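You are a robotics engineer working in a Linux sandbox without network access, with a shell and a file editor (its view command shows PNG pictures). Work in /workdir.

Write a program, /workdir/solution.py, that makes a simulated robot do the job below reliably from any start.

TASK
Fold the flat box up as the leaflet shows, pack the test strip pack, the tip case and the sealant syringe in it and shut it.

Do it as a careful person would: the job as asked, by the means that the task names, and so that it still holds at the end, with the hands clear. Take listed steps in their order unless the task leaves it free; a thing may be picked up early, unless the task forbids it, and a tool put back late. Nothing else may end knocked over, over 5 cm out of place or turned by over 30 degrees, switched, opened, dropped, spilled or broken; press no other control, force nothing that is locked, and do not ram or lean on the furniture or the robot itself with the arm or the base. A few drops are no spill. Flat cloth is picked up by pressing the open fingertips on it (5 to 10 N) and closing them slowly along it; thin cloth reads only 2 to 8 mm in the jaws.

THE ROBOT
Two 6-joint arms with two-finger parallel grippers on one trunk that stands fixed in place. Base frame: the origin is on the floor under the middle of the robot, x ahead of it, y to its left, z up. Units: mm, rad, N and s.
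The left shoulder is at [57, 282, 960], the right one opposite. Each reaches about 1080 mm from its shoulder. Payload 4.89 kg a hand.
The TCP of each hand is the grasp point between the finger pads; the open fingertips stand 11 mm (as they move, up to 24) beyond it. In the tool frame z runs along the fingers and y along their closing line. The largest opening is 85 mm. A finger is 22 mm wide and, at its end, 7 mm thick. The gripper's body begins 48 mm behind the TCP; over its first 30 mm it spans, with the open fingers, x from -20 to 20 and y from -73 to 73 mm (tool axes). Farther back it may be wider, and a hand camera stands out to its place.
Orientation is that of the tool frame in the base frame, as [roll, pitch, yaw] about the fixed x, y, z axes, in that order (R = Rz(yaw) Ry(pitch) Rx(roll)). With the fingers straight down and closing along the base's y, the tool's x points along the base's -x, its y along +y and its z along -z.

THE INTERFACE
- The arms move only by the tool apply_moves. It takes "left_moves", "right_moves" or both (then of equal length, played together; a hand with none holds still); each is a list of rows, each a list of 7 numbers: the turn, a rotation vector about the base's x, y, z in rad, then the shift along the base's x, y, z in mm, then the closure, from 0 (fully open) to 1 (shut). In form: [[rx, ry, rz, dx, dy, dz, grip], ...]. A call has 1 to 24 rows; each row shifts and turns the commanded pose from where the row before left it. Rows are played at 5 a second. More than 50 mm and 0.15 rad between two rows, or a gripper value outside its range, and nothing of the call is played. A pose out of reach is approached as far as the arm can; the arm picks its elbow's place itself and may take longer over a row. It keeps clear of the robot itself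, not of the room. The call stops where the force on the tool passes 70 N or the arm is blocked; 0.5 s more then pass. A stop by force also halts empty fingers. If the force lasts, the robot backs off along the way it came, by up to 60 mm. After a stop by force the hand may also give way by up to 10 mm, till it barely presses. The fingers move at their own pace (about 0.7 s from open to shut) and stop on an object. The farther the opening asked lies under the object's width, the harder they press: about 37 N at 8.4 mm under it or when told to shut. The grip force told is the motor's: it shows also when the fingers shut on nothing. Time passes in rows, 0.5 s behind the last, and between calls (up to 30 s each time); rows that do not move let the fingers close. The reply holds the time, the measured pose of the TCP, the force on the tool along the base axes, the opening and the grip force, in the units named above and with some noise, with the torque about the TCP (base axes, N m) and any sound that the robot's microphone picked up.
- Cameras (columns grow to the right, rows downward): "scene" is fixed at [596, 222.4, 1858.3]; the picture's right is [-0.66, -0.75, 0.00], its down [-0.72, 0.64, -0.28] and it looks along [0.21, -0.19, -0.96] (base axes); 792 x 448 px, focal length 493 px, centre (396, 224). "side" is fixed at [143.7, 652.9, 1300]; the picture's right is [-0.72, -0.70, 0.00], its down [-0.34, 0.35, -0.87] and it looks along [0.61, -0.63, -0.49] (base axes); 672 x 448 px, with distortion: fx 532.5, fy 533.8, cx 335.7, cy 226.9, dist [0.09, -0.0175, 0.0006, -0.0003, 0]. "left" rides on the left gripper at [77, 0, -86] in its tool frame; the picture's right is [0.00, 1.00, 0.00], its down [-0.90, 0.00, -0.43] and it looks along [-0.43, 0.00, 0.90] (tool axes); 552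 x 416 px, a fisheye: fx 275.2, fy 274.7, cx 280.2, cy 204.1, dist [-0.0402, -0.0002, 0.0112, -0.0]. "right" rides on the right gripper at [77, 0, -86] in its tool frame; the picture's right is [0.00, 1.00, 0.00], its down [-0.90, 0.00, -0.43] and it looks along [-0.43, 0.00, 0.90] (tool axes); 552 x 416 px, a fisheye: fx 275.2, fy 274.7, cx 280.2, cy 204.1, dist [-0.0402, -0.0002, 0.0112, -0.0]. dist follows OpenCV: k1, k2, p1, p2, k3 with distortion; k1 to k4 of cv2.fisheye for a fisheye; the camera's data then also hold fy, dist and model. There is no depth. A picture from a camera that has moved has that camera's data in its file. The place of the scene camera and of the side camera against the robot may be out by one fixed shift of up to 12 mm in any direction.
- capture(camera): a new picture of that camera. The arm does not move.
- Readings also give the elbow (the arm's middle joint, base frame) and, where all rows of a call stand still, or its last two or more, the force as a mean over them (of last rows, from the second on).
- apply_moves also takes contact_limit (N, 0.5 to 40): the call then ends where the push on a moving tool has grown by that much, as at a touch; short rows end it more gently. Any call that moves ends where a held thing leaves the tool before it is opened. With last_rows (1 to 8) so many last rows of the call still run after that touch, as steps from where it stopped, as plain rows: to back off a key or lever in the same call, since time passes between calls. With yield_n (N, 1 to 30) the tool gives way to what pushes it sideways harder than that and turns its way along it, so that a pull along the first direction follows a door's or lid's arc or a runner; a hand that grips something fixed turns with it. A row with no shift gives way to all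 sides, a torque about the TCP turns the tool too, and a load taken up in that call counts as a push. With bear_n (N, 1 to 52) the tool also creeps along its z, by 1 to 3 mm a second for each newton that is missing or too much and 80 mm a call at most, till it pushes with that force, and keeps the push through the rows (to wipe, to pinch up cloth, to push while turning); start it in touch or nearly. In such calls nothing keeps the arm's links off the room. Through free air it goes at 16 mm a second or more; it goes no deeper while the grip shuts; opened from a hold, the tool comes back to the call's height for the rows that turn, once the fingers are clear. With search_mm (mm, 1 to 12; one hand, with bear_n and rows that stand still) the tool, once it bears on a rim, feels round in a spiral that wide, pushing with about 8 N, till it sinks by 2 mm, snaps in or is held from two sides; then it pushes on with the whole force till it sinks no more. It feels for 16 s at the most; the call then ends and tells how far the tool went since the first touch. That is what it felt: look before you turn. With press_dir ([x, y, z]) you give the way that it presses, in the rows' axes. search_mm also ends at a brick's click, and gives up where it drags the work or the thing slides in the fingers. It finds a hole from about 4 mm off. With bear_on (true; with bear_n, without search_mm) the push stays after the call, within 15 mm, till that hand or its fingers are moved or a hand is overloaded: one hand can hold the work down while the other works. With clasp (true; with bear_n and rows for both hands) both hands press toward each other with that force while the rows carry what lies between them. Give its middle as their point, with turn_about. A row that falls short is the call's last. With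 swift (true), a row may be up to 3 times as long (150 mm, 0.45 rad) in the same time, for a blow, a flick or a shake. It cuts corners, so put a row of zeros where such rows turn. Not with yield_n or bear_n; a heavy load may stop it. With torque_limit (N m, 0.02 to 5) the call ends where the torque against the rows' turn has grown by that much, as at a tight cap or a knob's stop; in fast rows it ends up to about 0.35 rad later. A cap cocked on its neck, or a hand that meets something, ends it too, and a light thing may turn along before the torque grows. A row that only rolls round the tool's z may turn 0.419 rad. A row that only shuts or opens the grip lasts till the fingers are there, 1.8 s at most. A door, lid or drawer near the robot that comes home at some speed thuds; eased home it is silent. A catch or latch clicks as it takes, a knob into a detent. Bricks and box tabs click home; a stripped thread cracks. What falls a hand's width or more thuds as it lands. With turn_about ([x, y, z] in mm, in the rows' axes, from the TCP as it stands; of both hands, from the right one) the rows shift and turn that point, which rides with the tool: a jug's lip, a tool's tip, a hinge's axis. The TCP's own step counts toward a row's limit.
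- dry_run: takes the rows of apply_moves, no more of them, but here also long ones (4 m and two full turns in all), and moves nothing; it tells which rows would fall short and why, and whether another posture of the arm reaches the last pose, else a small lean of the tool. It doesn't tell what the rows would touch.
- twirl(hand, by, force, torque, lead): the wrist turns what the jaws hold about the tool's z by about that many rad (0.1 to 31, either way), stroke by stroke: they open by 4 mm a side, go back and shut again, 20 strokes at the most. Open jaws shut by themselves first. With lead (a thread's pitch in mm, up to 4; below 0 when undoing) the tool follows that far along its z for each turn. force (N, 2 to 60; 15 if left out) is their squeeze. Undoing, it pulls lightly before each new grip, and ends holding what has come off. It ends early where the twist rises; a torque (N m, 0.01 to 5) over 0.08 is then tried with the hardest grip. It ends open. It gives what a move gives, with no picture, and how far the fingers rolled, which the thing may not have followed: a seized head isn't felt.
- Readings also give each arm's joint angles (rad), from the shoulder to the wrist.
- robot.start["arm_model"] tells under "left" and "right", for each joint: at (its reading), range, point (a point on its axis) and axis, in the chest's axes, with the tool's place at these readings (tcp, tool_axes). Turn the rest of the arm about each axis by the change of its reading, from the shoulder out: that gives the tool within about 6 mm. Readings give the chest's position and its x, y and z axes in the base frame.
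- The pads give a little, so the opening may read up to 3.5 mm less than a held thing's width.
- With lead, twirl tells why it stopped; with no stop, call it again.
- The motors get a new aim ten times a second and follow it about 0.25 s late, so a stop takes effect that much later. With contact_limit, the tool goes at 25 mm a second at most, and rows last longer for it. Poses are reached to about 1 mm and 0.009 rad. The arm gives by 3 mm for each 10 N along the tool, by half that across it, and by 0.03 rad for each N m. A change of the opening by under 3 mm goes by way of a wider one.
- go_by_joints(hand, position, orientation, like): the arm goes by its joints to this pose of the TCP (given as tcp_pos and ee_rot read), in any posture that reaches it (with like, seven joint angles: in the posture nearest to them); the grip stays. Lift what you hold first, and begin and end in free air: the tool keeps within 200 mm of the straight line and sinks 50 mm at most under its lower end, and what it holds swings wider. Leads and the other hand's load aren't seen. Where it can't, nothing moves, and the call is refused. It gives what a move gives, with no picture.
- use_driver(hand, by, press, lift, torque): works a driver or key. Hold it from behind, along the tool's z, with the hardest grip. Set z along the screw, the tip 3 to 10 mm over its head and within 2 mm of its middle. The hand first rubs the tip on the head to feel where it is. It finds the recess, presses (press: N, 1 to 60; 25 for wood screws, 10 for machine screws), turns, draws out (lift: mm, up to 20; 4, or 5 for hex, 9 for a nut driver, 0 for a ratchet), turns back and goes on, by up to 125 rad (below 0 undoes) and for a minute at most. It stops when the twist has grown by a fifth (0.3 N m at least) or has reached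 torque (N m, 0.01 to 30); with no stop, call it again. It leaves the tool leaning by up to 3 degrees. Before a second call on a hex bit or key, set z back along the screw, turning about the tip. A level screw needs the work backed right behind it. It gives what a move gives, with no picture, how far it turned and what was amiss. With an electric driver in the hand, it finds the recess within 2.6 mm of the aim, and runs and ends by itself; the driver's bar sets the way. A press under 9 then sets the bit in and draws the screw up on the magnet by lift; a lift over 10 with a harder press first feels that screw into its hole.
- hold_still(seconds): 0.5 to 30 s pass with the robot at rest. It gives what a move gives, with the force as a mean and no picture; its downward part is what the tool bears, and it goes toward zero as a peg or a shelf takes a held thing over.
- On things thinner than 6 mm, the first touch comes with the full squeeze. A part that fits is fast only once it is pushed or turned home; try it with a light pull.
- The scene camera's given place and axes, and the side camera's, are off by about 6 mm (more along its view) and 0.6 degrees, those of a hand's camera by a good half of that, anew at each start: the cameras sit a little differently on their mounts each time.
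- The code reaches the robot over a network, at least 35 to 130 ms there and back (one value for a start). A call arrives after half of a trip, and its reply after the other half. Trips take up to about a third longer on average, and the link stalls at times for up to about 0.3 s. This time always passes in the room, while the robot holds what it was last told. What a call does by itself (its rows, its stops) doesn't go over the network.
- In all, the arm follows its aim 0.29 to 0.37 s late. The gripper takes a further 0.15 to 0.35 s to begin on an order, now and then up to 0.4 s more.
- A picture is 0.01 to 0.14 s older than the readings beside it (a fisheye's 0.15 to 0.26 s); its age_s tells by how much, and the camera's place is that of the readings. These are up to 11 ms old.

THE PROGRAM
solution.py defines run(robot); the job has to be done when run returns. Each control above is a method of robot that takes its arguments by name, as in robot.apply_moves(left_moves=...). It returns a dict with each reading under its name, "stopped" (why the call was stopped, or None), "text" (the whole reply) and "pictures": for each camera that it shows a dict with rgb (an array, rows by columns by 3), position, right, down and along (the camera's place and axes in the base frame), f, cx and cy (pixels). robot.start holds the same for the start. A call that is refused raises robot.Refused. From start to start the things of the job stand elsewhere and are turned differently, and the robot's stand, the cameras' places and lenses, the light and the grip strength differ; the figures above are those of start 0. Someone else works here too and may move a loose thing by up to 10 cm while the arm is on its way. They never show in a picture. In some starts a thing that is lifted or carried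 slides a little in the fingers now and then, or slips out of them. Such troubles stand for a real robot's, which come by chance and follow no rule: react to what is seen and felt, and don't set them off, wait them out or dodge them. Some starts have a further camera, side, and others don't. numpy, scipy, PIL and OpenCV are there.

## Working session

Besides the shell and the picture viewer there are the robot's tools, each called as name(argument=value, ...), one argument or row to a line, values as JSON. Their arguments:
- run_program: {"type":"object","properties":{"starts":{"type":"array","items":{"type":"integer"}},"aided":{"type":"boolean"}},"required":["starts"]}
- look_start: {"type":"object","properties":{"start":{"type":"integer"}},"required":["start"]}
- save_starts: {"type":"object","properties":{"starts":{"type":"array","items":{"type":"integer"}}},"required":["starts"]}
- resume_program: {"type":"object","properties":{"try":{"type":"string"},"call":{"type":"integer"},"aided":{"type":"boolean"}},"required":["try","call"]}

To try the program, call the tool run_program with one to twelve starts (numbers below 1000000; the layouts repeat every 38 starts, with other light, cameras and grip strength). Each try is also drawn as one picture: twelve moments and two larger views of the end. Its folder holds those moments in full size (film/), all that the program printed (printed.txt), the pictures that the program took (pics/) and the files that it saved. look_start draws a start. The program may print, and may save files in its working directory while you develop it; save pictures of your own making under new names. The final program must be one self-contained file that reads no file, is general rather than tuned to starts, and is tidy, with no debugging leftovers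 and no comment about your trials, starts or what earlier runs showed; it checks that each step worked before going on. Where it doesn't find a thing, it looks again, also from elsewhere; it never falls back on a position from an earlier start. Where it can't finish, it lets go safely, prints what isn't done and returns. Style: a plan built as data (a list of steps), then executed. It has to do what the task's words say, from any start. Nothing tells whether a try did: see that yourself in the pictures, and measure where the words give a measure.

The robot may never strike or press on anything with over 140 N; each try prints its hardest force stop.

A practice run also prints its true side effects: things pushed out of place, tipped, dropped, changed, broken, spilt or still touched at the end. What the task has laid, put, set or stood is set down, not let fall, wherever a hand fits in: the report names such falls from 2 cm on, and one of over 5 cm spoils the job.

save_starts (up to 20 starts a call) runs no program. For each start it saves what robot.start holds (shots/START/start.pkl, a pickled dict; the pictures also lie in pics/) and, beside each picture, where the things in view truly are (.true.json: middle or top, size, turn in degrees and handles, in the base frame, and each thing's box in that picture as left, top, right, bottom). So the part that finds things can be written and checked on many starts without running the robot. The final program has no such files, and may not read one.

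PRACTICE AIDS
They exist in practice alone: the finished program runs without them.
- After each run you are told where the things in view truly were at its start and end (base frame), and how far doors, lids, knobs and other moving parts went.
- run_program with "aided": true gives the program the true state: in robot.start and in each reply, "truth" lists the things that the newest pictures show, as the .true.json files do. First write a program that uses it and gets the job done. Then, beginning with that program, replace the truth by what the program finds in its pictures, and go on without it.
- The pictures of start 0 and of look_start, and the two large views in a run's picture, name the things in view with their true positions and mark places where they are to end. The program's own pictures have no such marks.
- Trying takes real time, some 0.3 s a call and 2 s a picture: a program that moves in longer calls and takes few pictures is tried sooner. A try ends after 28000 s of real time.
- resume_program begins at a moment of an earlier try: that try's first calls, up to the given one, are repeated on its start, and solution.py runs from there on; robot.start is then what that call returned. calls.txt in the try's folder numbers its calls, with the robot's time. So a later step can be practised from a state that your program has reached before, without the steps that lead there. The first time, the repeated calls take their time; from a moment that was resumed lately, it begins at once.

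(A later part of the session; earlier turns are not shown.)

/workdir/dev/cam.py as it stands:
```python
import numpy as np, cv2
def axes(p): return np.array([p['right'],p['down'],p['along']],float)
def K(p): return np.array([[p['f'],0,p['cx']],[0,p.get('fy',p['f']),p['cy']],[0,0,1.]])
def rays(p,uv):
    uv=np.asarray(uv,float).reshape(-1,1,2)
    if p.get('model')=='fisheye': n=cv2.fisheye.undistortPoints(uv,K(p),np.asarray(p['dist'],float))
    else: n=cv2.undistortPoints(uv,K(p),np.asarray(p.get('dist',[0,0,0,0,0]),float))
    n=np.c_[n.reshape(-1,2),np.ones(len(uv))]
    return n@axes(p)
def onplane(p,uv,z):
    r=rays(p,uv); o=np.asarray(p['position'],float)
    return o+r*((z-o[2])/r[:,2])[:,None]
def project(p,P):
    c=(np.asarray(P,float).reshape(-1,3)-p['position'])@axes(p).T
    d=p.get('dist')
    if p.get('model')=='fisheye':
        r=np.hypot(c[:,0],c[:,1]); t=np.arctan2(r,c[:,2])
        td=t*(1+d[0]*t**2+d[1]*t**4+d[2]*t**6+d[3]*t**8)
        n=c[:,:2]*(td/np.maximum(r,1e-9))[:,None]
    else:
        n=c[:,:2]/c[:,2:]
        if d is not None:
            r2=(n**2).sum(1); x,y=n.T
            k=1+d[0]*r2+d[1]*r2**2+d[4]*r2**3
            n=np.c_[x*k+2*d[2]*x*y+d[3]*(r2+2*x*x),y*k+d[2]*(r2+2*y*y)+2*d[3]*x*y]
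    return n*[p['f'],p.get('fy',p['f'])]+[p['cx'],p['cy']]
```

run_program(
  starts=[0],
  aided=true,
)

```text
start 0: the program ran to its end; ended at 27 s after 30 calls; force stops 0; side effects: none; picture: runs/003_start0/film.png
truly, at the start (base frame, mm): flat box middle [811.0, -83.0, 741.0], turned 23.0 degrees; test strip pack middle [710.0, 434.0, 749.0], turned -3.0 degrees; flat box inside top [810.0, -81.0, 743.0], turned 23.0 degrees; tip case middle [921.0, -321.0, 750.0], turned 173.0 degrees; sealant syringe middle [808.0, -438.0, 750.0], turned -47.0 degrees; flat box lid flap middle [677.0, 226.0, 741.0], turned to 0.0 degrees (shut 90.0, open 0.0); flat box right lid wing middle [821.0, 175.0, 741.0], turned to 0.0 degrees (shut 90.0, open 0.0); flat box lid middle [720.0, 128.0, 741.0], turned to 0.0 degrees (shut 90.0, open 0.0); flat box left lid wing middle [616.0, 86.0, 741.0], turned to 0.0 degrees (shut 90.0, open 0.0); flat box back wall middle [764.0, 25.0, 741.0], turned to -0.0 degrees (shut 90.0, open 0.0); flat box right back ear middle [877.0, 73.0, 741.0], turned to 0.0 degrees (shut 90.0, open 0.0); flat box left front ear middle [745.0, -239.0, 741.0], turned to -0.0 degrees (shut 90.0, open 0.0); flat box left side middle [699.0, -131.0, 741.0], turned to 0.0 degrees (shut 90.0, open 0.0); flat box left back ear middle [653.0, -24.0, 741.0], turned to 0.0 degrees (shut 90.0, open 0.0); flat box right side middle [923.0, -34.0, 741.0], turned to 0.0 degrees (shut 90.0, open 0.0)
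truly, at the end (base frame, mm): flat box middle [811.0, -83.0, 741.0], turned 23.0 degrees; test strip pack middle [710.0, 434.0, 749.0], turned -3.0 degrees; flat box inside top [810.0, -81.0, 743.0], turned 23.0 degrees; tip case middle [921.0, -321.0, 750.0], turned 173.0 degrees; sealant syringe middle [808.0, -438.0, 750.0], turned -47.0 degrees; flat box right lid wing middle [821.0, 175.0, 741.0], turned to 0.0 degrees (shut 90.0, open 0.0); flat box lid middle [720.0, 128.0, 741.0], turned to 0.0 degrees (shut 90.0, open 0.0); flat box back wall middle [764.0, 25.0, 741.0], turned to -0.0 degrees (shut 90.0, open 0.0); flat box right back ear middle [877.0, 73.0, 741.0], turned to 0.0 degrees (shut 90.0, open 0.0); flat box lid flap middle [677.0, 226.0, 741.0], turned to 0.0 degrees (shut 90.0, open 0.0); flat box left lid wing middle [616.0, 86.0, 741.0], turned to 0.0 degrees (shut 90.0, open 0.0); flat box left back ear middle [653.0, -24.0, 741.0], turned to 0.0 degrees (shut 90.0, open 0.0); flat box right side middle [923.0, -34.0, 741.0], turned to 0.0 degrees (shut 90.0, open 0.0); flat box left side middle [699.0, -131.0, 741.0], turned to 0.0 degrees (shut 90.0, open 0.0); flat box front wall middle [857.0, -191.0, 741.0], turned to -0.0 degrees (shut 90.0, open 0.0); flat box right front ear middle [969.0, -142.0, 741.0], turned to -0.0 degrees (shut 90.0, open 0.0)
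truly, parts that move: flat box lid flap turns from 90 (shut) to 0 (open) degrees: 0 at the start, 0 to 0 on the way, 0 at the end; flat box right lid wing turns from 90 (shut) to 0 (open) degrees: 0 at the start, 0 to 0 on the way, 0 at the end; flat box lid turns from 90 (shut) to 0 (open) degrees: 0 at the start, 0 to 0 on the way, 0 at the end; flat box left lid wing turns from 90 (shut) to 0 (open) degrees: 0 at the start, 0 to 0 on the way, 0 at the end; flat box back wall turns from 90 (shut) to 0 (open) degrees: -0 at the start, -0 to -0 on the way, -0 at the end; flat box right back ear turns from 90 (shut) to 0 (open) degrees: 0 at the start, 0 to 0 on the way, 0 at the end; flat box left front ear turns from 90 (shut) to 0 (open) degrees: -0 at the start, -0 to -0 on the way, -0 at the end; flat box left side turns from 90 (shut) to 0 (open) degrees: 0 at the start, 0 to 0 on the way, 0 at the end
 case', 'centre': [921.0, -321.0, 750.0], 'size': [70.0, 44.0, 20.0], 'yaw': 173.0, 'tilt': 0, 'foot_top_z': [740.0, 760.0]}, {'name': 'sealant syringe', 'centre': [808.0, -438.0, 750.0], 'size': [34.0, 112.0, 20.0], 'yaw': -47.0, 'tilt': 0, 'foot_top_z': [740.0, 760.0]}, {'name': 'flat box right lid wing', 'centre': [821.0, 175.0, 741.0], 'handles': [[831.0, 192.0, 741.0]], 'moves': 'turns', 'axis': [0.4, -0.92, 0.0], 'pivot': [804.0, 164.0, 741.0], 'now': 0.0, 'shut_open': [90.0, 0.0]}, {'name': 'flat box lid', 'centre': [720.0, 128.0, 741.0], 'moves': 'turns', 'axis': [0.92, 0.4, 0.0], 'pivot': [754.0, 48.0, 741.0], 'now': 0.0, 'shut_open': [90.0, 0.0]}, {'name': 'flat box back wall', 'centre': [764.0, 25.0, 741.0], 'moves': 'turns', 'axis': [0.92, 0.4, 0.0], 'pivot': [775.0, 1.0, 741.0], 'now': -0.0, 'shut_open': [90.0, 0.0]}, {'name': 'flat box right back ear',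 'centre': [877.0, 73.0, 741.0], 'handles': [[864.0, 91.0, 741.0]], 'moves': 'turns', 'axis': [0.92, 0.4, 0.0], 'pivot': [889.0, 47.0, 741.0], 'now': 0.0, 'shut_open': [90.0, 0.0]}, {'name': 'flat box lid flap', 'centre': [677.0, 226.0, 741.0], 'handles': [[672.0, 239.0, 741.0]], 'moves': 'turns', 'axis': [0.92, 0.4, 0.0], 'pivot': [686.0, 207.0, 741.0], 'now': 0.0, 'shut_open': [90.0, 0.0]}, {'name': 'flat box left lid wing', 'centre': [616.0, 86.0, 741.0], 'handles': [[597.0, 91.0, 741.0]], 'moves': 'turns', 'axis': [-0.4, 0.92, 0.0], 'pivot': [635.0, 91.0, 741.0], 'now': 0.0, 'shut_open': [90.0, 0.0]}, {'name': 'flat box left back ear', 'centre': [653.0, -24.0, 741.0], 'handles': [[653.0, 0.0, 741.0]], 'moves': 'turns', 'axis': [0.92, 0.4, 0.0], 'pivot': [663.0, -51.0, 741.0], 'now': 0.0, 'shut_open': [90.0, 0.0]}, {'name': 'flat box right side', 'centre': [923.0, -34.0, 741.0], 'moves': 'turns', 'axis': [0.4, -0.92, 0.0], 'pivot': [899.0, -45.0, 741.0], 'now': 0.0, 'shut_open': [90.0, 0.0]}, {'name': 'flat box left side', 'centre': [699.0, -131.0, 741.0], 'moves': 'turns', 'axis': [-0.4, 0.92, 0.0], 'pivot': [722.0, -121.0, 741.0], 'now': 0.0, 'shut_open': [90.0, 0.0]}, {'name': 'flat box front wall', 'centre': [857.0, -191.0, 741.0], 'moves': 'turns', 'axis': [-0.92, -0.4, 0.0], 'pivot': [847.0, -167.0, 741.0], 'now': -0.0, 'shut_open': [90.0, 0.0]}, {'name': 'flat box right front ear', 'centre': [969.0, -142.0, 741.0], 'handles': [[974.0, -165.0, 741.0]], 'moves': 'turns', 'axis': [-0.92, -0.4, 0.0], 'pivot': [958.0, -115.0, 741.0], 'now': -0.0, 'shut_open': [90.0, 0.0]}], 'pictures': {}}
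```

```bash
cd /workdir; ls runs/003_start0 runs/003_start0/*/; cut -c1-700 runs/003_start0/printed.txt; head -5 runs/003_start0/calls.txt | cut -c1-300; cat > /tmp/b.py <<'E'
import sys;sys.path.insert(0,'dev')
from cam import *
import json,glob
fs=sorted(glob.glob('runs/003_start0/pics/*_left.png'))
fs=[f for f in fs if '000_' not in f]
o=np.array([1055,264,755.]); ex=np.array([-20,-416,0.]); ey=np.array([150,-5,258.])
ims=[];i=0
for v in (0.74,0.47,0.2):
    for u in (0.14,0.38,0.62,0.86):
        p=json.load(open(fs[i][:-4]+'.json')); im=cv2.imread(fs[i]); i+=1
        U,V=np.meshgrid(np.linspace(u-.17,u+.17,480),np.linspace(v+.2,v-.2,400))
        P=o+U[...,None]*ex+V[...,None]*ey
        m=project(p,P).reshape(400,480,2).astype('f4')
        ims.append(cv2.remap(im,m,None,cv2.INTER_CUBIC))
cv2.imwrite('view/leaf.png',np.vstack([np.hstack(ims[r*4:r*4+4]) for r in range(3)]))
E
python3 /tmp/b.py
```

```text
runs/003_start0:
calls.txt
film
film.png
pics
printed.txt
solution.py

runs/003_start0/film/:
00_0s.png
01_0s.png
02_5s.png
03_5s.png
04_11s.png
05_11s.png
06_17s.png
07_17s.png
08_22s.png
09_22s.png
10_27s.png
11_27s.png

runs/003_start0/pics/:
000_left.json
000_left.png
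000_right.json
000_right.png
000_scene.json
000_scene.png
000_side.json
000_side.png
002_left.json
002_left.png
004_left.json
004_left.png
006_left.json
006_left.png
009_left.json
009_left.png
011_left.json
011_left.png
013_left.json
013_left.png
016_left.json
016_left.png
018_left.json
018_left.png
020_left.json
020_left.png
023_left.json
023_left.png
025_left.json
025_left.png
027_left.json
027_left.png
031_left.json
031_left.png
033_left.json
033_left.png
['Refused', 'start']
clock: 19.4
left_tcp_pos: [979.5, 193.0, 856.2]
left_ee_rot: [-3.14, 0.618, -3.14]
left_ft_force: [-0.3, 0.0, -0.2]
left_wrist_torque: [-0.03, 0.01, 0.02]
left_grip_width: 85.1
left_finger_force: 0.0
left_joint angles: [0.117, 1.049, 0.0, 0.988, 2.651, 1.639, 0.098]
left_elbow: [425.9, 370.5, 1170.9]
right_tcp_pos: [524.0, -318.6, 1023.5]
right_ee_rot: [-3.141, 0.0, -3.141]
right_ft_force: [0.1, 0.5, 0.2]
right_wrist_torque: [-0.01, 0.02, -0.02]
right_grip_width: 85.2
right_finger_force: 0.1
right_joint angles: [-0.072, -0.042, 0.0, 1.922, 1.88, 1.571, -0.072]
right_elbow: [41.1, -412.9, 1384.5]
left joints allow a turn about the tool's z of: [3.142, -2.967]
chest position: [0.0, -0.0, 960.0]
chest axes: [[1.0, -0.0001, 0.0], [0.0001, 1.0, 0.0], [0.0, 0.0, 1.0]]
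dict_keys([])
taken
{'stopped': None, 'text': 'left hand would fall short: row 1 (row 1: joint 3 at its end (1 is at the shoulder); short by 484.0 mm and 0.0 rad; no clear posture reaches the last pose from here)', 'left hand would fall short': 'row 1 (row 1: joint 3 at its end (1 is at the shoulder); short by 484.0 mm and 0.0 rad; no clear posture reaches the last pose from here)', 'truth': [{'name': 'flat box', 'centre': [811.0, -83.0, 741.0], 'size': [193.0, 183.0, 3.0], 'yaw': 23.0, 'tilt': 0, 'foot_top_z': [740.0, 743.0]}, {'name': 'test strip pack', 'centre': [710.0, 434.0, 749.0], 'size': [110.0, 45.0, 18.0], 'yaw': -3.0, 'tilt': 0, 'foot_top_z': [740.0, 758.0]}, {'name': 'flat box inside', 'top': [810.0
1 2.8 s apply_moves
2 3.0 s capture
3 3.9 s apply_moves
4 4.0 s capture
5 4.9 s apply_moves
```

View /workdir/view/leaf.png

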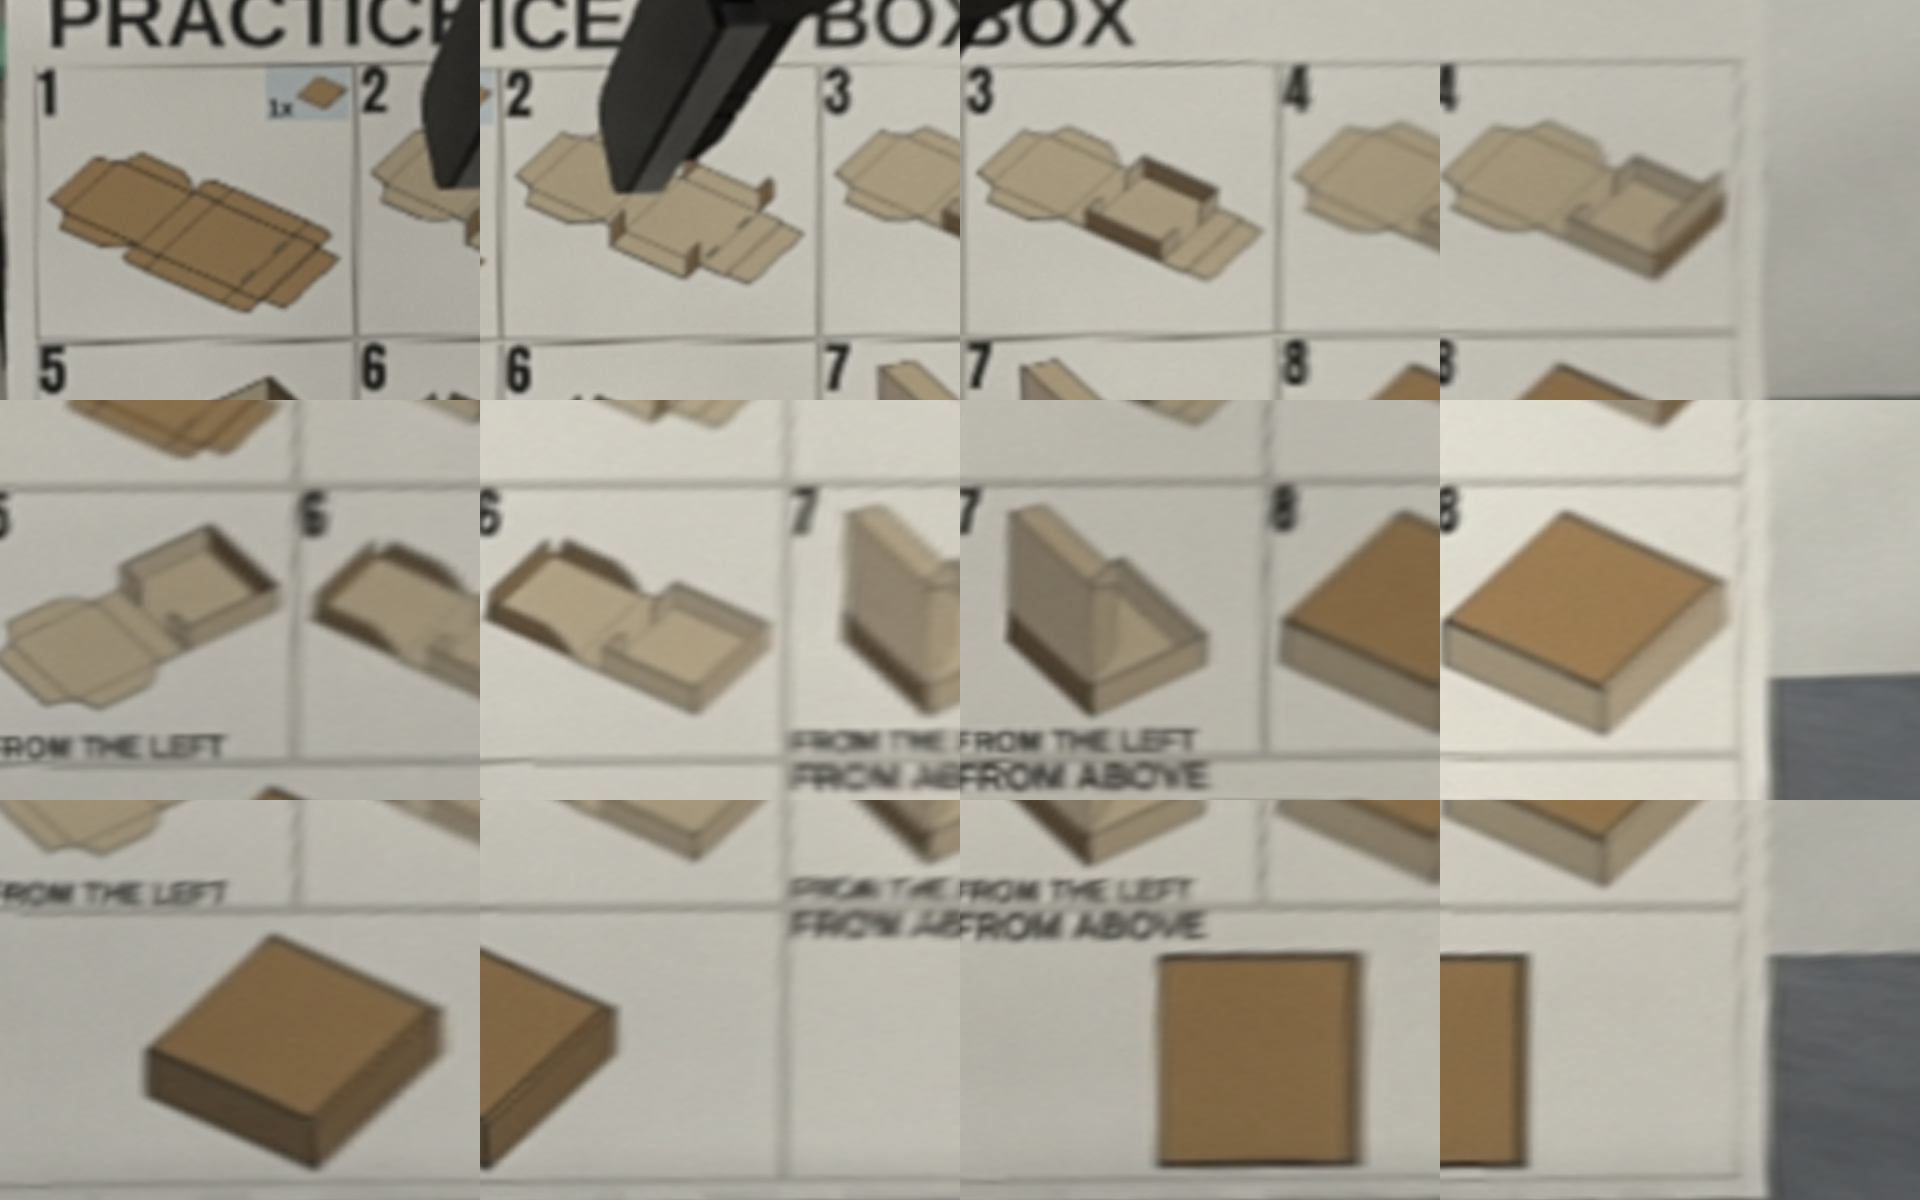

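```bash
cd /workdir; cat > /tmp/b.py <<'E'
import sys;sys.path.insert(0,'dev')
from cam import *
import json,glob
def rect(f,c,yaw,x0,x1,y0,y1,s,z=743):
    p=json.load(open(f[:-4]+'.json')); im=cv2.imread(f)
    Y,X=np.meshgrid(np.arange(y0,y1,1/s),np.arange(x0,x1,1/s))
    a=np.radians(yaw)
    P=np.stack([c[0]+X*np.cos(a)-Y*np.sin(a),c[1]+X*np.sin(a)+Y*np.cos(a),X*0+z],-1)
    m=project(p,P).reshape(*X.shape,2).astype('f4')
    o=cv2.remap(im,m,None,cv2.INTER_CUBIC)
    for y in range(-200,400,50):
        cv2.line(o,(int((y-y0)*s),0),(int((y-y0)*s),12),(0,255,255)); cv2.putText(o,str(y),(int((y-y0)*s),24),0,0.4,(0,255,255))
    for x in range(-150,200,50):
        cv2.line(o,(0,int((x-x0)*s)),(12,int((x-x0)*s)),(0,255,255)); cv2.putText(o,str(x),(14,int((x-x0)*s)),0,0.4,(0,255,255))
    return o
if __name__=='__main__':
    acc=[]
    for s in range(38):
        th={}
        for f in sorted(glob.glob(f'shots/{s}/pics/*.true.json')):
            for t in json.load(open(f))['things']: th[t['name']]=t
        b=th['flat box']
        acc.append(rect(f'shots/{s}/pics/000_scene.png',b['centre'],b['yaw'],-175,175,-225,385,3))
    ref=acc[9]
    def g(im):
        im=im.astype('f4'); return cv2.GaussianBlur(np.clip((im[...,2]-im[...,0])/60,0,1),(0,0),3)
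    al=[];Ws=[]
    for im in acc:
        try:
            W=np.eye(3,dtype='f4')
            cc,W=cv2.findTransformECC(cv2.GaussianBlur(g(ref),(0,0),12),cv2.GaussianBlur(g(im),(0,0),12),W,cv2.MOTION_HOMOGRAPHY,(3,15,1e-4))
            cc,W=cv2.findTransformECC(g(ref),g(im),W,cv2.MOTION_HOMOGRAPHY,(3,20,1e-5))
        except Exception as e: continue
        if cc>0.97:
            al.append(cv2.warpPerspective(im,W,ref.shape[1::-1],flags=cv2.WARP_INVERSE_MAP|cv2.INTER_CUBIC)); Ws.append(W)
    print(len(al))
    m=np.mean(al,0).astype('f4'); m=cv2.warpPerspective(m,np.mean(Ws,0),ref.shape[1::-1])
    m=m+1.5*(m-cv2.GaussianBlur(m,(0,0),5))
    cv2.imwrite('view/blank.png',np.clip(m,0,255).astype('u1'))
E
python3 /tmp/b.py
```

```text
17
```

View /workdir/view/blank.png

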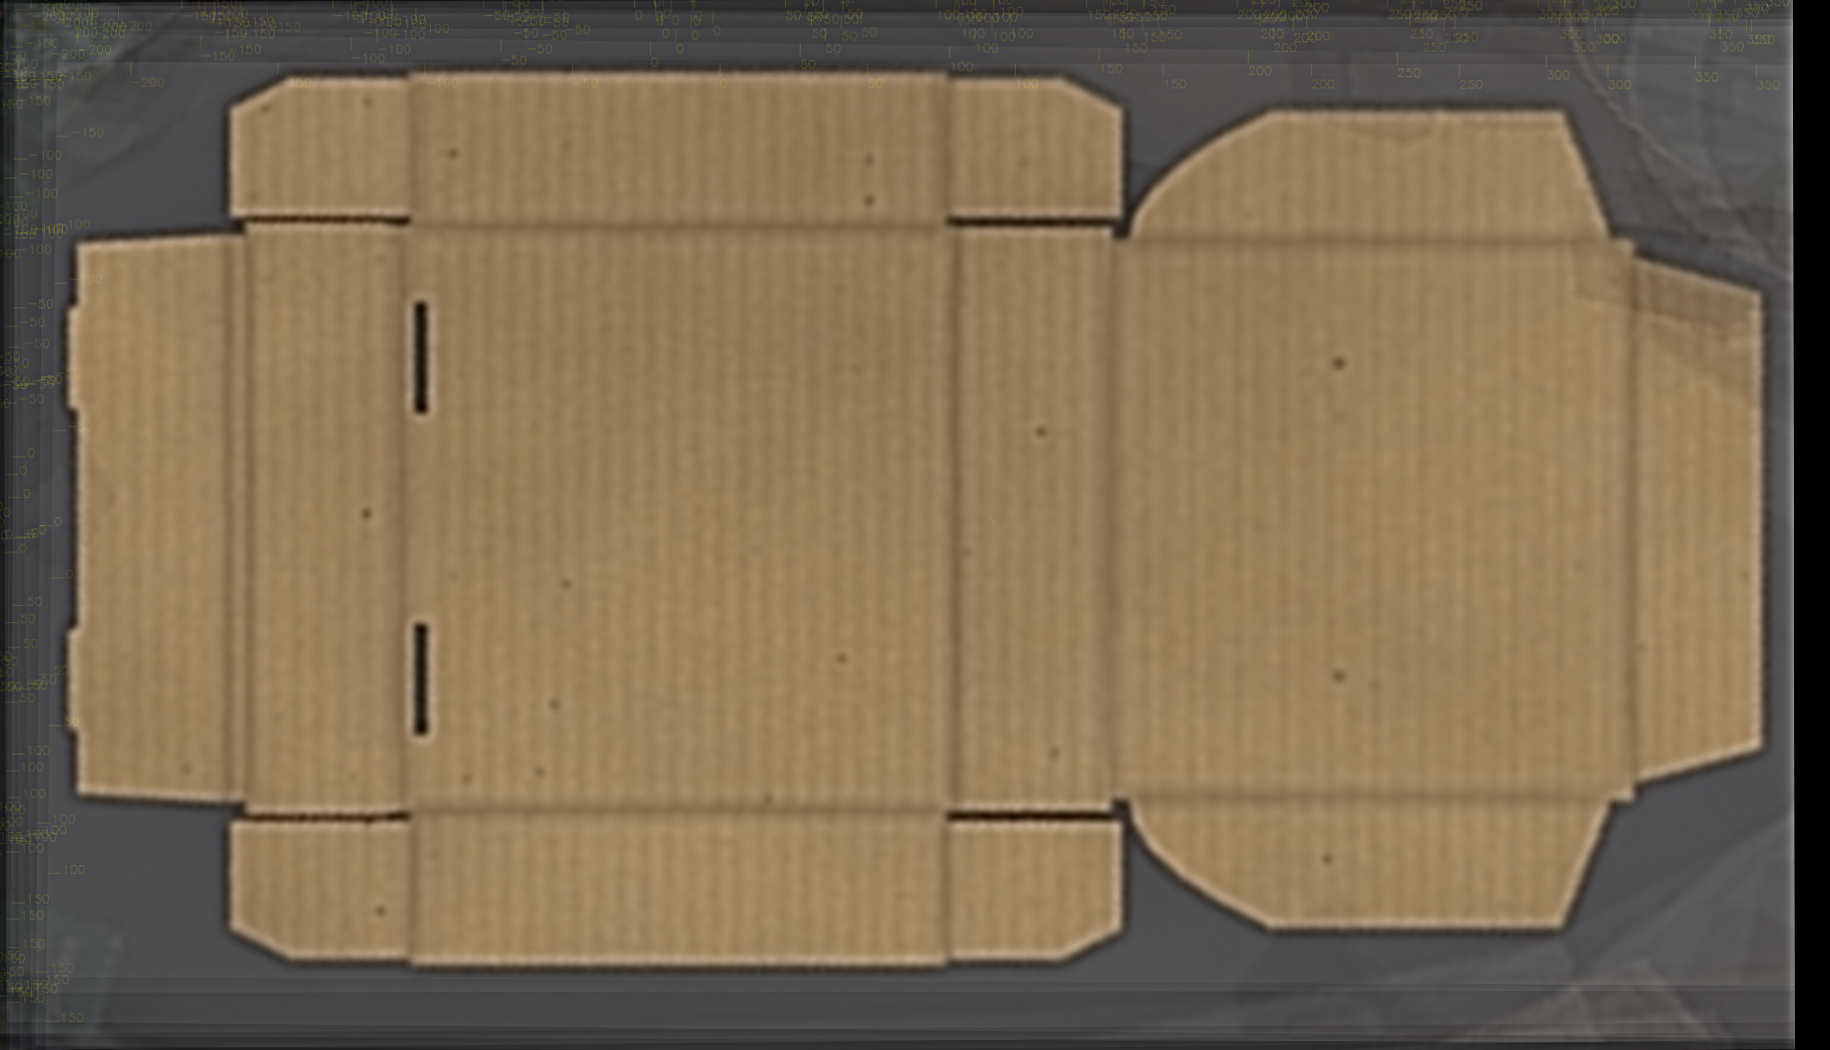

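View /workdir/runs/003_start0/pics/033_left.png

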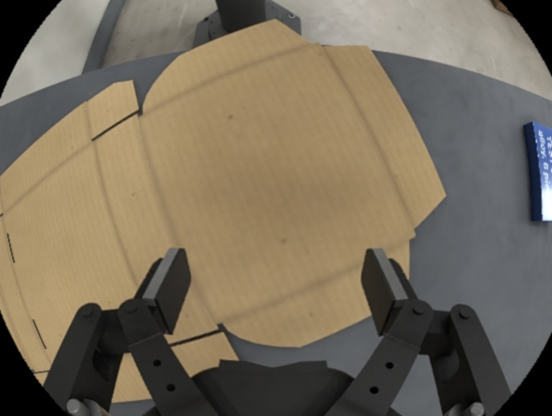

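View /workdir/runs/003_start0/film.png

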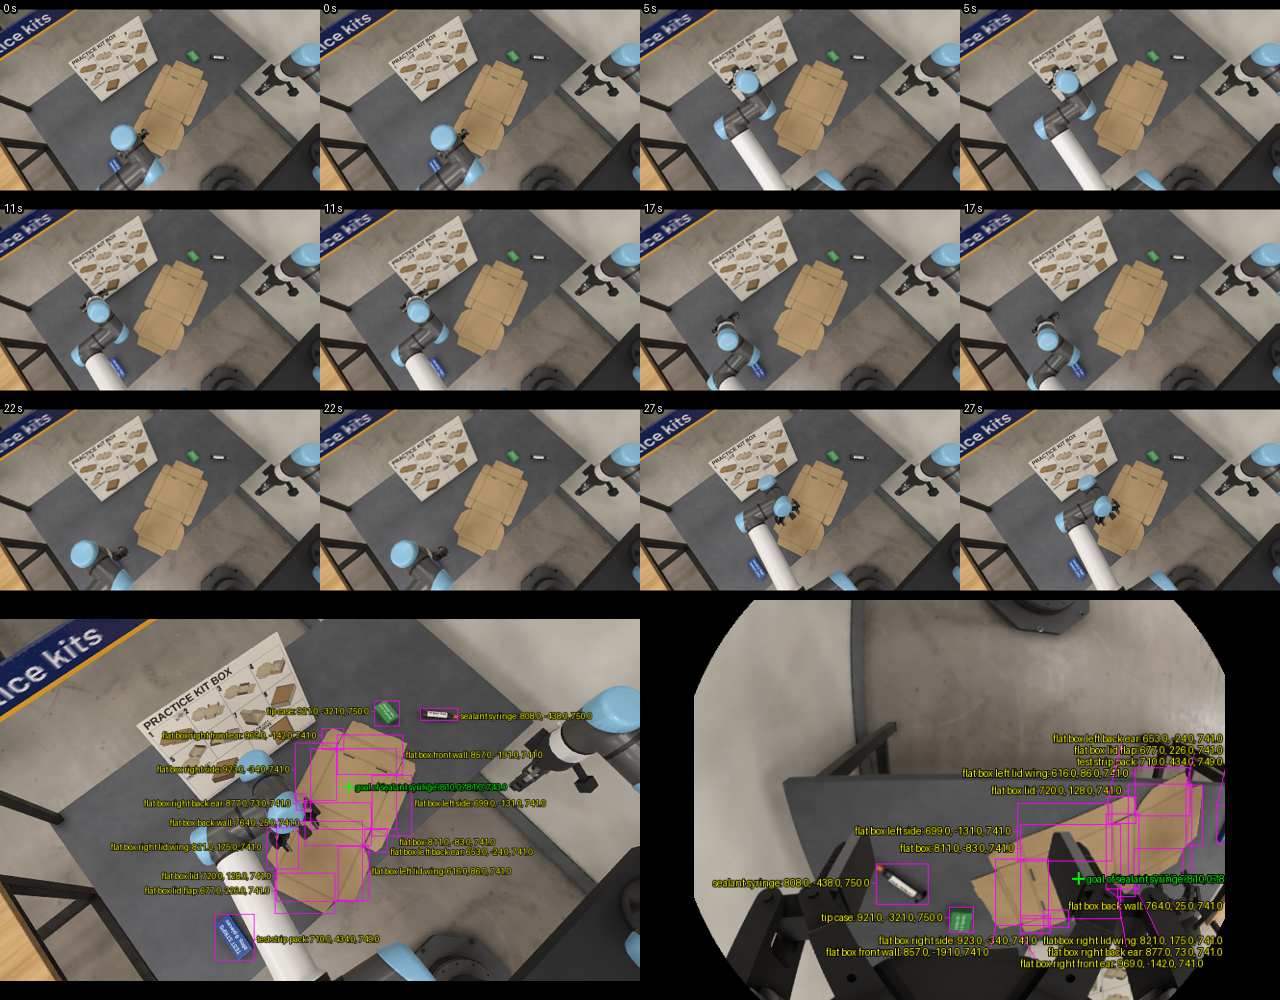

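```bash
cd /workdir
cat > dev/base.py <<'E'
import numpy as np, cv2
from scipy.spatial.transform import Rotation as Rot
DOWN=np.diag([-1.,1,-1])
def rx(a): return Rot.from_euler('x',a,degrees=True).as_matrix()
def ry(a): return Rot.from_euler('y',a,degrees=True).as_matrix()
def rz(a): return Rot.from_euler('z',a,degrees=True).as_matrix()
np.set_printoptions(precision=1,suppress=True,linewidth=200)
SH={'left front ear':'LFE','right front ear':'RFE','left back ear':'LBE','right back ear':'RBE','left side':'LS','right side':'RS','front wall':'FW','wall top':'WT','inner wall':'IW','back wall':'BW','lid':'LID','left lid wing':'LW','right lid wing':'RW','lid flap':'FL'}
class Bot:
    def __init__(s,robot):
        s.r=robot; s.last=robot.start; s.p={}; s.R={}; s.sync('left'); s.sync('right')
        s.g={h:float(np.clip(1-s.last[h+'_grip_width']/85,0,1)) for h in('left','right')}
        s.frame()
    def frame(s):
        T={t['name']:t for t in s.last['truth']}
        t=T['flat box']
        s.o=np.array([*t['centre'][:2],740.]); s.B=rz(t['yaw'])
    def sync(s,h):
        s.p[h]=np.array(s.last[h+'_tcp_pos'],float)
        s.R[h]=Rot.from_euler('xyz',s.last[h+'_ee_rot']).as_matrix()
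    def go(s,h,p,R=None,g=None,step=40,still=0,**kw):
        R=s.R[h] if R is None else R
        if g is not None: s.g[h]=g
        rv=Rot.from_matrix(R@s.R[h].T).as_rotvec(); d=np.array(p,float)-s.p[h]
        n=int(max(1,np.ceil(np.linalg.norm(d)/step),np.ceil(np.linalg.norm(rv)/0.12)))
        rows=[[*map(float,rv/n),*map(float,d/n),s.g[h]]]*n+[[0]*6+[s.g[h]]]*still
        for i in range(0,len(rows),24):
            s.last=s.r.apply_moves(**{h+'_moves':rows[i:i+24]},**kw)
            if s.last['stopped']:
                print('STOP',s.last['stopped']); s.sync(h); return False
        s.p[h]=np.array(p,float); s.R[h]=R
        if 'bear_n' in kw: s.sync(h)
        return True
    def tip(s,h,p,R=None,pt=(0,0,24),**kw):
        R=s.R[h] if R is None else s.B@R
        ok=s.go(h,s.o+s.B@np.array(p,float)-R@np.array(pt,float),R,**kw)
        s.log(h,pt); return ok
    def at(s,h,pt=(0,0,24)):
        R=Rot.from_euler('xyz',s.last[h+'_ee_rot']).as_matrix()
        return s.B.T@(np.array(s.last[h+'_tcp_pos'])+R@np.array(pt,float)-s.o)
    def truth(s,r=None):
        o=''
        for t in (r or s.last).get('truth',[]):
            n=t['name'][9:]
            if n in SH and abs(t['now'])>0.5: o+=f" {SH[n]}={t['now']:.0f}"
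            if t['name']=='flat box': o+=f" box={t['centre']},{t['yaw']},{t['tilt']}".replace('.0','')
        return o
    def log(s,h,pt=(0,0,24)):
        print(f"{s.last['clock']:.0f}",h[0],s.at(h,pt),'F',s.B.T@np.array(s.last[h+'_ft_force']),s.truth(),*[f'{k}:{v}' for k,v in s.last.items() if 'sound' in k or 'heard' in k])
    def cap(s,*cams):
        for c in cams: r=s.r.capture(camera=c)
        print('cap',s.truth(r))
E
cat dev/base.py > solution.py; cat >> solution.py <<'E'
def run(robot):
    b=Bot(robot)
    b.tip('right',[-120,-300,200],DOWN,g=1)
    b.tip('left',[0,350,200],DOWN,g=1)
    b.cap('scene')
    b.tip('left',[0,50,15],DOWN)
    b.tip('left',[0,50,-5],step=1,contact_limit=4)
    print(b.last['text'])
    p=b.at('left')
    b.tip('left',p-[0,0,7],step=2,still=3)
    pt=(0,7,24)
    b.tip('right',[-118,-158,15],DOWN,pt=pt)
    b.tip('right',[-118,-158,-5],pt=pt,step=1,contact_limit=3)
    z=b.at('right',pt)[2]
    b.tip('right',[-118,-158,z+0.7],pt=pt,still=3)
    b.tip('right',[-118,-138,z+0.7],pt=pt,step=1,contact_limit=4)
    y=b.at('right',pt)[1]
    L=60-2
    for a in (0,3,6,10,15,20,30,40,50,60):
        b.tip('right',[-118,y+60-L*np.cos(np.radians(a)),z+0.7+L*np.sin(np.radians(a))],pt=pt,step=2,still=3)
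    b.tip('right',[-118,y+60-25,z+25],pt=pt,step=4,still=3)
    b.tip('right',[-118,y-10,z+25],pt=pt,step=10,still=3)
    b.tip('right',[-118,y+60-2,z+35],pt=pt,step=5,still=5)
    b.tip('right',[-118,y-10,z+35],pt=pt,step=10,still=3)
    for a in (110,130,150):
        b.tip('right',[-118,y+60-2,z+35],pt=pt,step=5,still=5)
        b.tip('right',[-118,y+60-40*np.cos(np.radians(a)),z+3+40*np.sin(np.radians(a))],pt=pt,step=5,still=5)
        b.tip('right',[-118,y+60-2,z+40],pt=pt,step=10)
        b.tip('right',[-118,y-10,z+35],pt=pt,step=10,still=3)
    for i in range(3):
        b.last=robot.hold_still(seconds=10); b.log('right')
    b.cap('scene','right','left','side')
E
```

```text
(no output)
```

run_program(
  starts=[2],
  aided=true,
)

```text
start 2: the program ran to its end; ended at 126 s after 43 calls; force stops 0; side effects: kit box is still touched; picture: runs/004_start2/film.png
truly, at the start (base frame, mm): flat box middle [725.0, -113.0, 741.0], turned 4.0 degrees; test strip pack middle [622.0, 310.0, 749.0], turned -64.0 degrees; flat box inside top [725.0, -112.0, 743.0], turned 4.0 degrees; tip case middle [834.0, -412.0, 750.0], turned 90.0 degrees; sealant syringe middle [583.0, -355.0, 750.0], turned -145.0 degrees; flat box left front ear middle [612.0, -239.0, 741.0], turned to -0.0 degrees (shut 90.0, open 0.0); flat box inner wall middle [738.0, -287.0, 741.0], turned to -0.0 degrees (shut 90.0, open 0.0); flat box left lid wing middle [597.0, 110.0, 741.0], turned to 0.0 degrees (shut 90.0, open 0.0); flat box wall top middle [736.0, -259.0, 741.0], turned to -0.0 degrees (shut 90.0, open 0.0); flat box front wall middle [734.0, -230.0, 741.0], turned to -0.0 degrees (shut 90.0, open 0.0); flat box left back ear middle [595.0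, -6.0, 741.0], turned to 0.0 degrees (shut 90.0, open 0.0); flat box lid middle [709.0, 115.0, 741.0], turned to 0.0 degrees (shut 90.0, open 0.0); flat box lid flap middle [701.0, 223.0, 741.0], turned to 0.0 degrees (shut 90.0, open 0.0); flat box left side middle [604.0, -122.0, 741.0], turned to 0.0 degrees (shut 90.0, open 0.0); flat box back wall middle [717.0, 4.0, 741.0], turned to -0.0 degrees (shut 90.0, open 0.0); flat box right front ear middle [856.0, -222.0, 741.0], turned to -0.0 degrees (shut 90.0, open 0.0)
truly, at the end (base frame, mm): flat box middle [726.0, -105.0, 741.0], turned 3.0 degrees; test strip pack middle [622.0, 310.0, 749.0], turned -64.0 degrees; flat box inside top [726.0, -103.0, 743.0], turned 3.0 degrees; tip case middle [834.0, -412.0, 750.0], turned 90.0 degrees; sealant syringe middle [583.0, -355.0, 750.0], turned -145.0 degrees; flat box left front ear middle [610.0, -228.0, 742.0], turned to -0.0 degrees (shut 90.0, open 0.0); flat box back wall middle [721.0, 12.0, 741.0], turned to 0.0 degrees (shut 90.0, open 0.0); flat box inner wall middle [735.0, -279.0, 741.0], turned to 0.0 degrees (shut 90.0, open 0.0); flat box left side middle [604.0, -111.0, 742.0], turned to 0.0 degrees (shut 90.0, open 0.0); flat box wall top middle [734.0, -251.0, 741.0], turned to -0.0 degrees (shut 90.0, open 0.0); flat box right side middle [848.0, -99.0, 742.0], turned to 0.0 degrees (shut 90.0, open 0.0); flat box front wall middle [732.0, -222.0, 741.0], turned to -0.0 degrees (shut 90.0, open 0.0); flat box left back ear middle [599.0, 6.0, 742.0], turned to 0.0 degrees (shut 90.0, open 0.0); flat box right back ear middle [842.0, 18.0, 742.0], turned to 0.0 degrees (shut 90.0, open 0.0); flat box lid middle [715.0, 124.0, 741.0], turned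 to -0.0 degrees (shut 90.0, open 0.0); flat box right front ear middle [854.0, -216.0, 742.0], turned to -0.0 degrees (shut 90.0, open 0.0)
truly, parts that move: flat box left front ear turns from 90 (shut) to 0 (open) degrees: -0 at the start, -0.1 to -0 on the way, -0 at the end; flat box inner wall turns from 90 (shut) to 0 (open) degrees: -0 at the start, -0 to -0 on the way, 0 at the end; flat box left lid wing turns from 90 (shut) to 0 (open) degrees: 0 at the start, 0 to 0 on the way, 0 at the end; flat box wall top turns from 90 (shut) to 0 (open) degrees: -0 at the start, -0 to -0 on the way, -0 at the end; flat box front wall turns from 90 (shut) to 0 (open) degrees: -0 at the start, -0 to -0 on the way, -0 at the end; flat box left back ear turns from 90 (shut) to 0 (open) degrees: 0 at the start, 0 to 0 on the way, 0 at the end; flat box lid turns from 90 (shut) to 0 (open) degrees: 0 at the start, 0 to 0 on the way, -0 at the end; flat box lid flap turns from 90 (shut) to 0 (open) degrees: 0 at the start, 0 to 0 on the way, 0 at the end
ight hand): the force on the tool changed by as much as was asked; the commanded pose now lies on the row's line, as far along as the tool got
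19 r [-116.9 -157.    -0.2] F [-0.7  0.2  0.2]  box=[725, -114, 741],4,0
20 r [-118.1 -157.6   -0.1] F [ 0.7 -0.3  0.7]  box=[725, -114, 741],4,0
25 r [-118.7 -136.4    1.6] F [ 0.5 -0.6  1.6]  box=[726, -105, 741],3,0
27 r [-118.5 -134.1    2.3] F [-1.  -2.2  4.2]  box=[726, -105, 741],3,0
29 r [-119.2 -133.     2.6] F [0.  0.  0.8]  box=[726, -105, 741],3,0
30 r [-119.2 -133.1    5.7] F [-0.2  0.  -1. ]  box=[726, -105, 741],3,0
32 r [-118.6 -131.7    9.9] F [-0.  -0.5 -0.4]  box=[726, -105, 741],3,0
34 r [-118.  -130.3   14.1] F [ 0.6  0.1 -0.1]  box=[726, -105, 741],3,0
36 r [-118.5 -129.5   19.9] F [ 0.7 -0.2  0.3]  box=[726, -105, 741],3,0
39 r [-118.8 -124.3   28.2] F [ 0.3 -0.5 -0.6]  box=[726, -105, 741],3,0
41 r [-117.7 -120.    36.7] F [-0.4  0.1  0. ]  box=[726, -105, 741],3,0
44 r [-118.9 -110.6   44.4] F [ 0.3 -0.6 -0.1]  box=[726, -105, 741],3,0
46 r [-119.  -102.8   49. ] F [ 0.5 -0.7 -0.4]  box=[726, -105, 741],3,0
49 r [-118.2  -99.    24. ] F [ 0.2 -0.   0.3]  box=[726, -105, 741],3,0
52 r [-119.3 -144.4   23.5] F [-0.9 -0.5 -0.8]  box=[726, -105, 741],3,0
56 r [-117.8  -76.7   33.6] F [-0.3  0.2  0.7]  box=[726, -105, 741],3,0
59 r [-117.2 -146.6   34.3] F [0.2 0.1 0.2]  box=[726, -105, 741],3,0
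63 r [-117.2  -76.9   33.8] F [0.4 0.2 0.6]  box=[726, -105, 741],3,0
66 r [-117.7  -62.3   38.5] F [ 1.2 -0.6 -0.1]  box=[726, -105, 741],3,0
67 r [-118.4  -79.1   38.3] F [-0.8  0.5 -0.5]  box=[726, -105, 741],3,0
70 r [-118.6 -146.5   33.2] F [ 0.5  0.2 -0.1]  box=[726, -105, 741],3,0
74 r [-117.6  -78.    33.7] F [-0.3 -0.1  0.1]  box=[726, -105, 741],3,0
77 r [-117.3  -50.8   32.7] F [-1.   0.5 -1.1]  box=[726, -105, 741],3,0
79 r [-117.9  -77.1   37.9] F [ 0.3 -1.   0.3]  box=[726, -105, 741],3,0
82 r [-116.1 -147.    34.9] F [-0.5  0.7 -0.1]  box=[726, -105, 741],3,0
86 r [-115.7  -80.1   34.5] F [ 0.3  1.  -0.8]  box=[726, -105, 741],3,0
89 r [-116.1  -42.5   21.7] F [0.  0.1 1.2]  box=[726, -105, 741],3,0
91 r [-117.5  -78.8   39.5] F [-1.3 -0.   0.1]  box=[726, -105, 741],3,0
94 r [-116.4 -147.2   34.3] F [-0.2 -0.5  0. ]  box=[726, -105, 741],3,0
104 r [-116.3 -154.2   34.3] F [ 1.2 -0.1 -0.4]  box=[726, -105, 741],3,0
115 r [-116.3 -154.2   34.3] F [ 0.7 -0.2 -0.5]  box=[726, -105, 741],3,0
126 r [-116.3 -154.2   34.3] F [ 0.1 -0.1 -0.5]  box=[726, -105, 741],3,0
cap  box=[726, -105, 741],3,0
```

```bash
cd /workdir; head -36 runs/004_start2/printed.txt | cut -c1-220; cd runs/004_start2/pics; ls; python3 -c "
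import cv2,glob,numpy as np
f=sorted(glob.glob('*.png'))[-4:]
im=[cv2.imread(x) for x in f]
o=np.zeros((900,1400,3),'u1')
o[:448,:792]=im[0];o[:416,800:1352]=im[1];o[450:866,800:1352]=im[2];o[450:898,:672]=im[3]
cv2.imwrite('/workdir/view/a.png',o)"
```

```text
2 r [-120.  -299.   200.9] F [-0.3 -0.1  0.6]  box=[725, -113, 741],4,0
4 l [  2.8 352.6 200.8] F [ 0.5  0.3 -0.3]  box=[725, -113, 741],4,0
cap  box=[725, -113, 741],4,0
6 l [-1.  49.4 15.5] F [-0.4 -1.1 -0.4]  box=[725, -113, 741],4,0
STOP stopped in row 14 (left hand): the force on the tool changed by as much as was asked; the commanded pose now lies on the row's line, as far along as the tool got
10 l [ 0.5 49.3  2.9] F [-0.3  0.   0.5]  box=[725, -113, 741],4,0
clock: 10.0
left_tcp_pos: [722.1, -63.8, 766.9]
left_ee_rot: [-3.141, 0.0, -3.075]
left_ft_force: [-0.3, 0.0, 0.5]
left_wrist_torque: [-0.03, -0.05, 0.01]
left_grip_width: 0.0
left_finger_force: 18.3
left_joint angles: [0.468, 1.009, 0.0, 1.033, 2.042, 1.573, 0.534]
left_elbow: [379.5, 249.9, 1186.1]
right_tcp_pos: [626.6, -419.2, 964.9]
right_ee_rot: [3.14, 0.0, -3.07]
right_ft_force: [-0.6, -0.2, -0.2]
right_wrist_torque: [0.04, 0.0, 0.02]
right_grip_width: 0.2
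right_finger_force: 21.8
right_joint angles: [-0.237, 0.229, 0.0, 1.784, 2.011, 1.569, -0.309]
right_elbow: [156.2, -438.8, 1373.7]
left joints allow a turn about the tool's z of: [3.491, -2.443]
chest position: [-0.1, -0.0, 960.1]
chest axes: [[1.0, 0.0, 0.0], [0.0, 1.0, 0.0], [0.0, 0.0, 1.0]]
stopped in row 14 (left hand): the force on the tool changed by as much as was asked; the commanded pose now lies on the row's line, as far along as the tool got
12 l [ 0.4 49.2  2.7] F [ 1.2  0.4 11.8]  box=[725, -114, 741],4,0
14 r [-116.2 -154.9   16.1] F [ 1.1 -0.1  0. ]  box=[725, -114, 741],4,0
STOP stopped in row 20 (right hand): the force on the tool changed by as much as was asked; the commanded pose now lies on the row's line, as far along as the tool got
19 r [-116.9 -157.    -0.2] F [-0.7  0.2  0.2]  box=[725, -114, 741],4,0
20 r [-118.1 -157.6   -0.1] F [ 0.7 -0.3  0.7]  box=[725, -114, 741],4,0
25 r [-118.7 -136.4    1.6] F [ 0.5 -0.6  1.6]  box=[726, -105, 741],3,0
27 r [-118.5 -134.1    2.3] F [-1.  -2.2  4.2]  box=[726, -105, 741],3,0
29 r [-119.2 -133.     2.6] F [0.  0.  0.8]  box=[726, -105, 741],3,0
30 r [-119.2 -133.1    5.7] F [-0.2  0.  -1. ]  box=[726, -105, 741],3,0
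000_left.json
000_left.png
000_right.json
000_right.png
000_scene.json
000_scene.png
000_side.json
000_side.png
003_scene.json
003_scene.png
056_scene.json
056_scene.png
057_right.json
057_right.png
058_left.json
058_left.png
059_side.json
059_side.png
```

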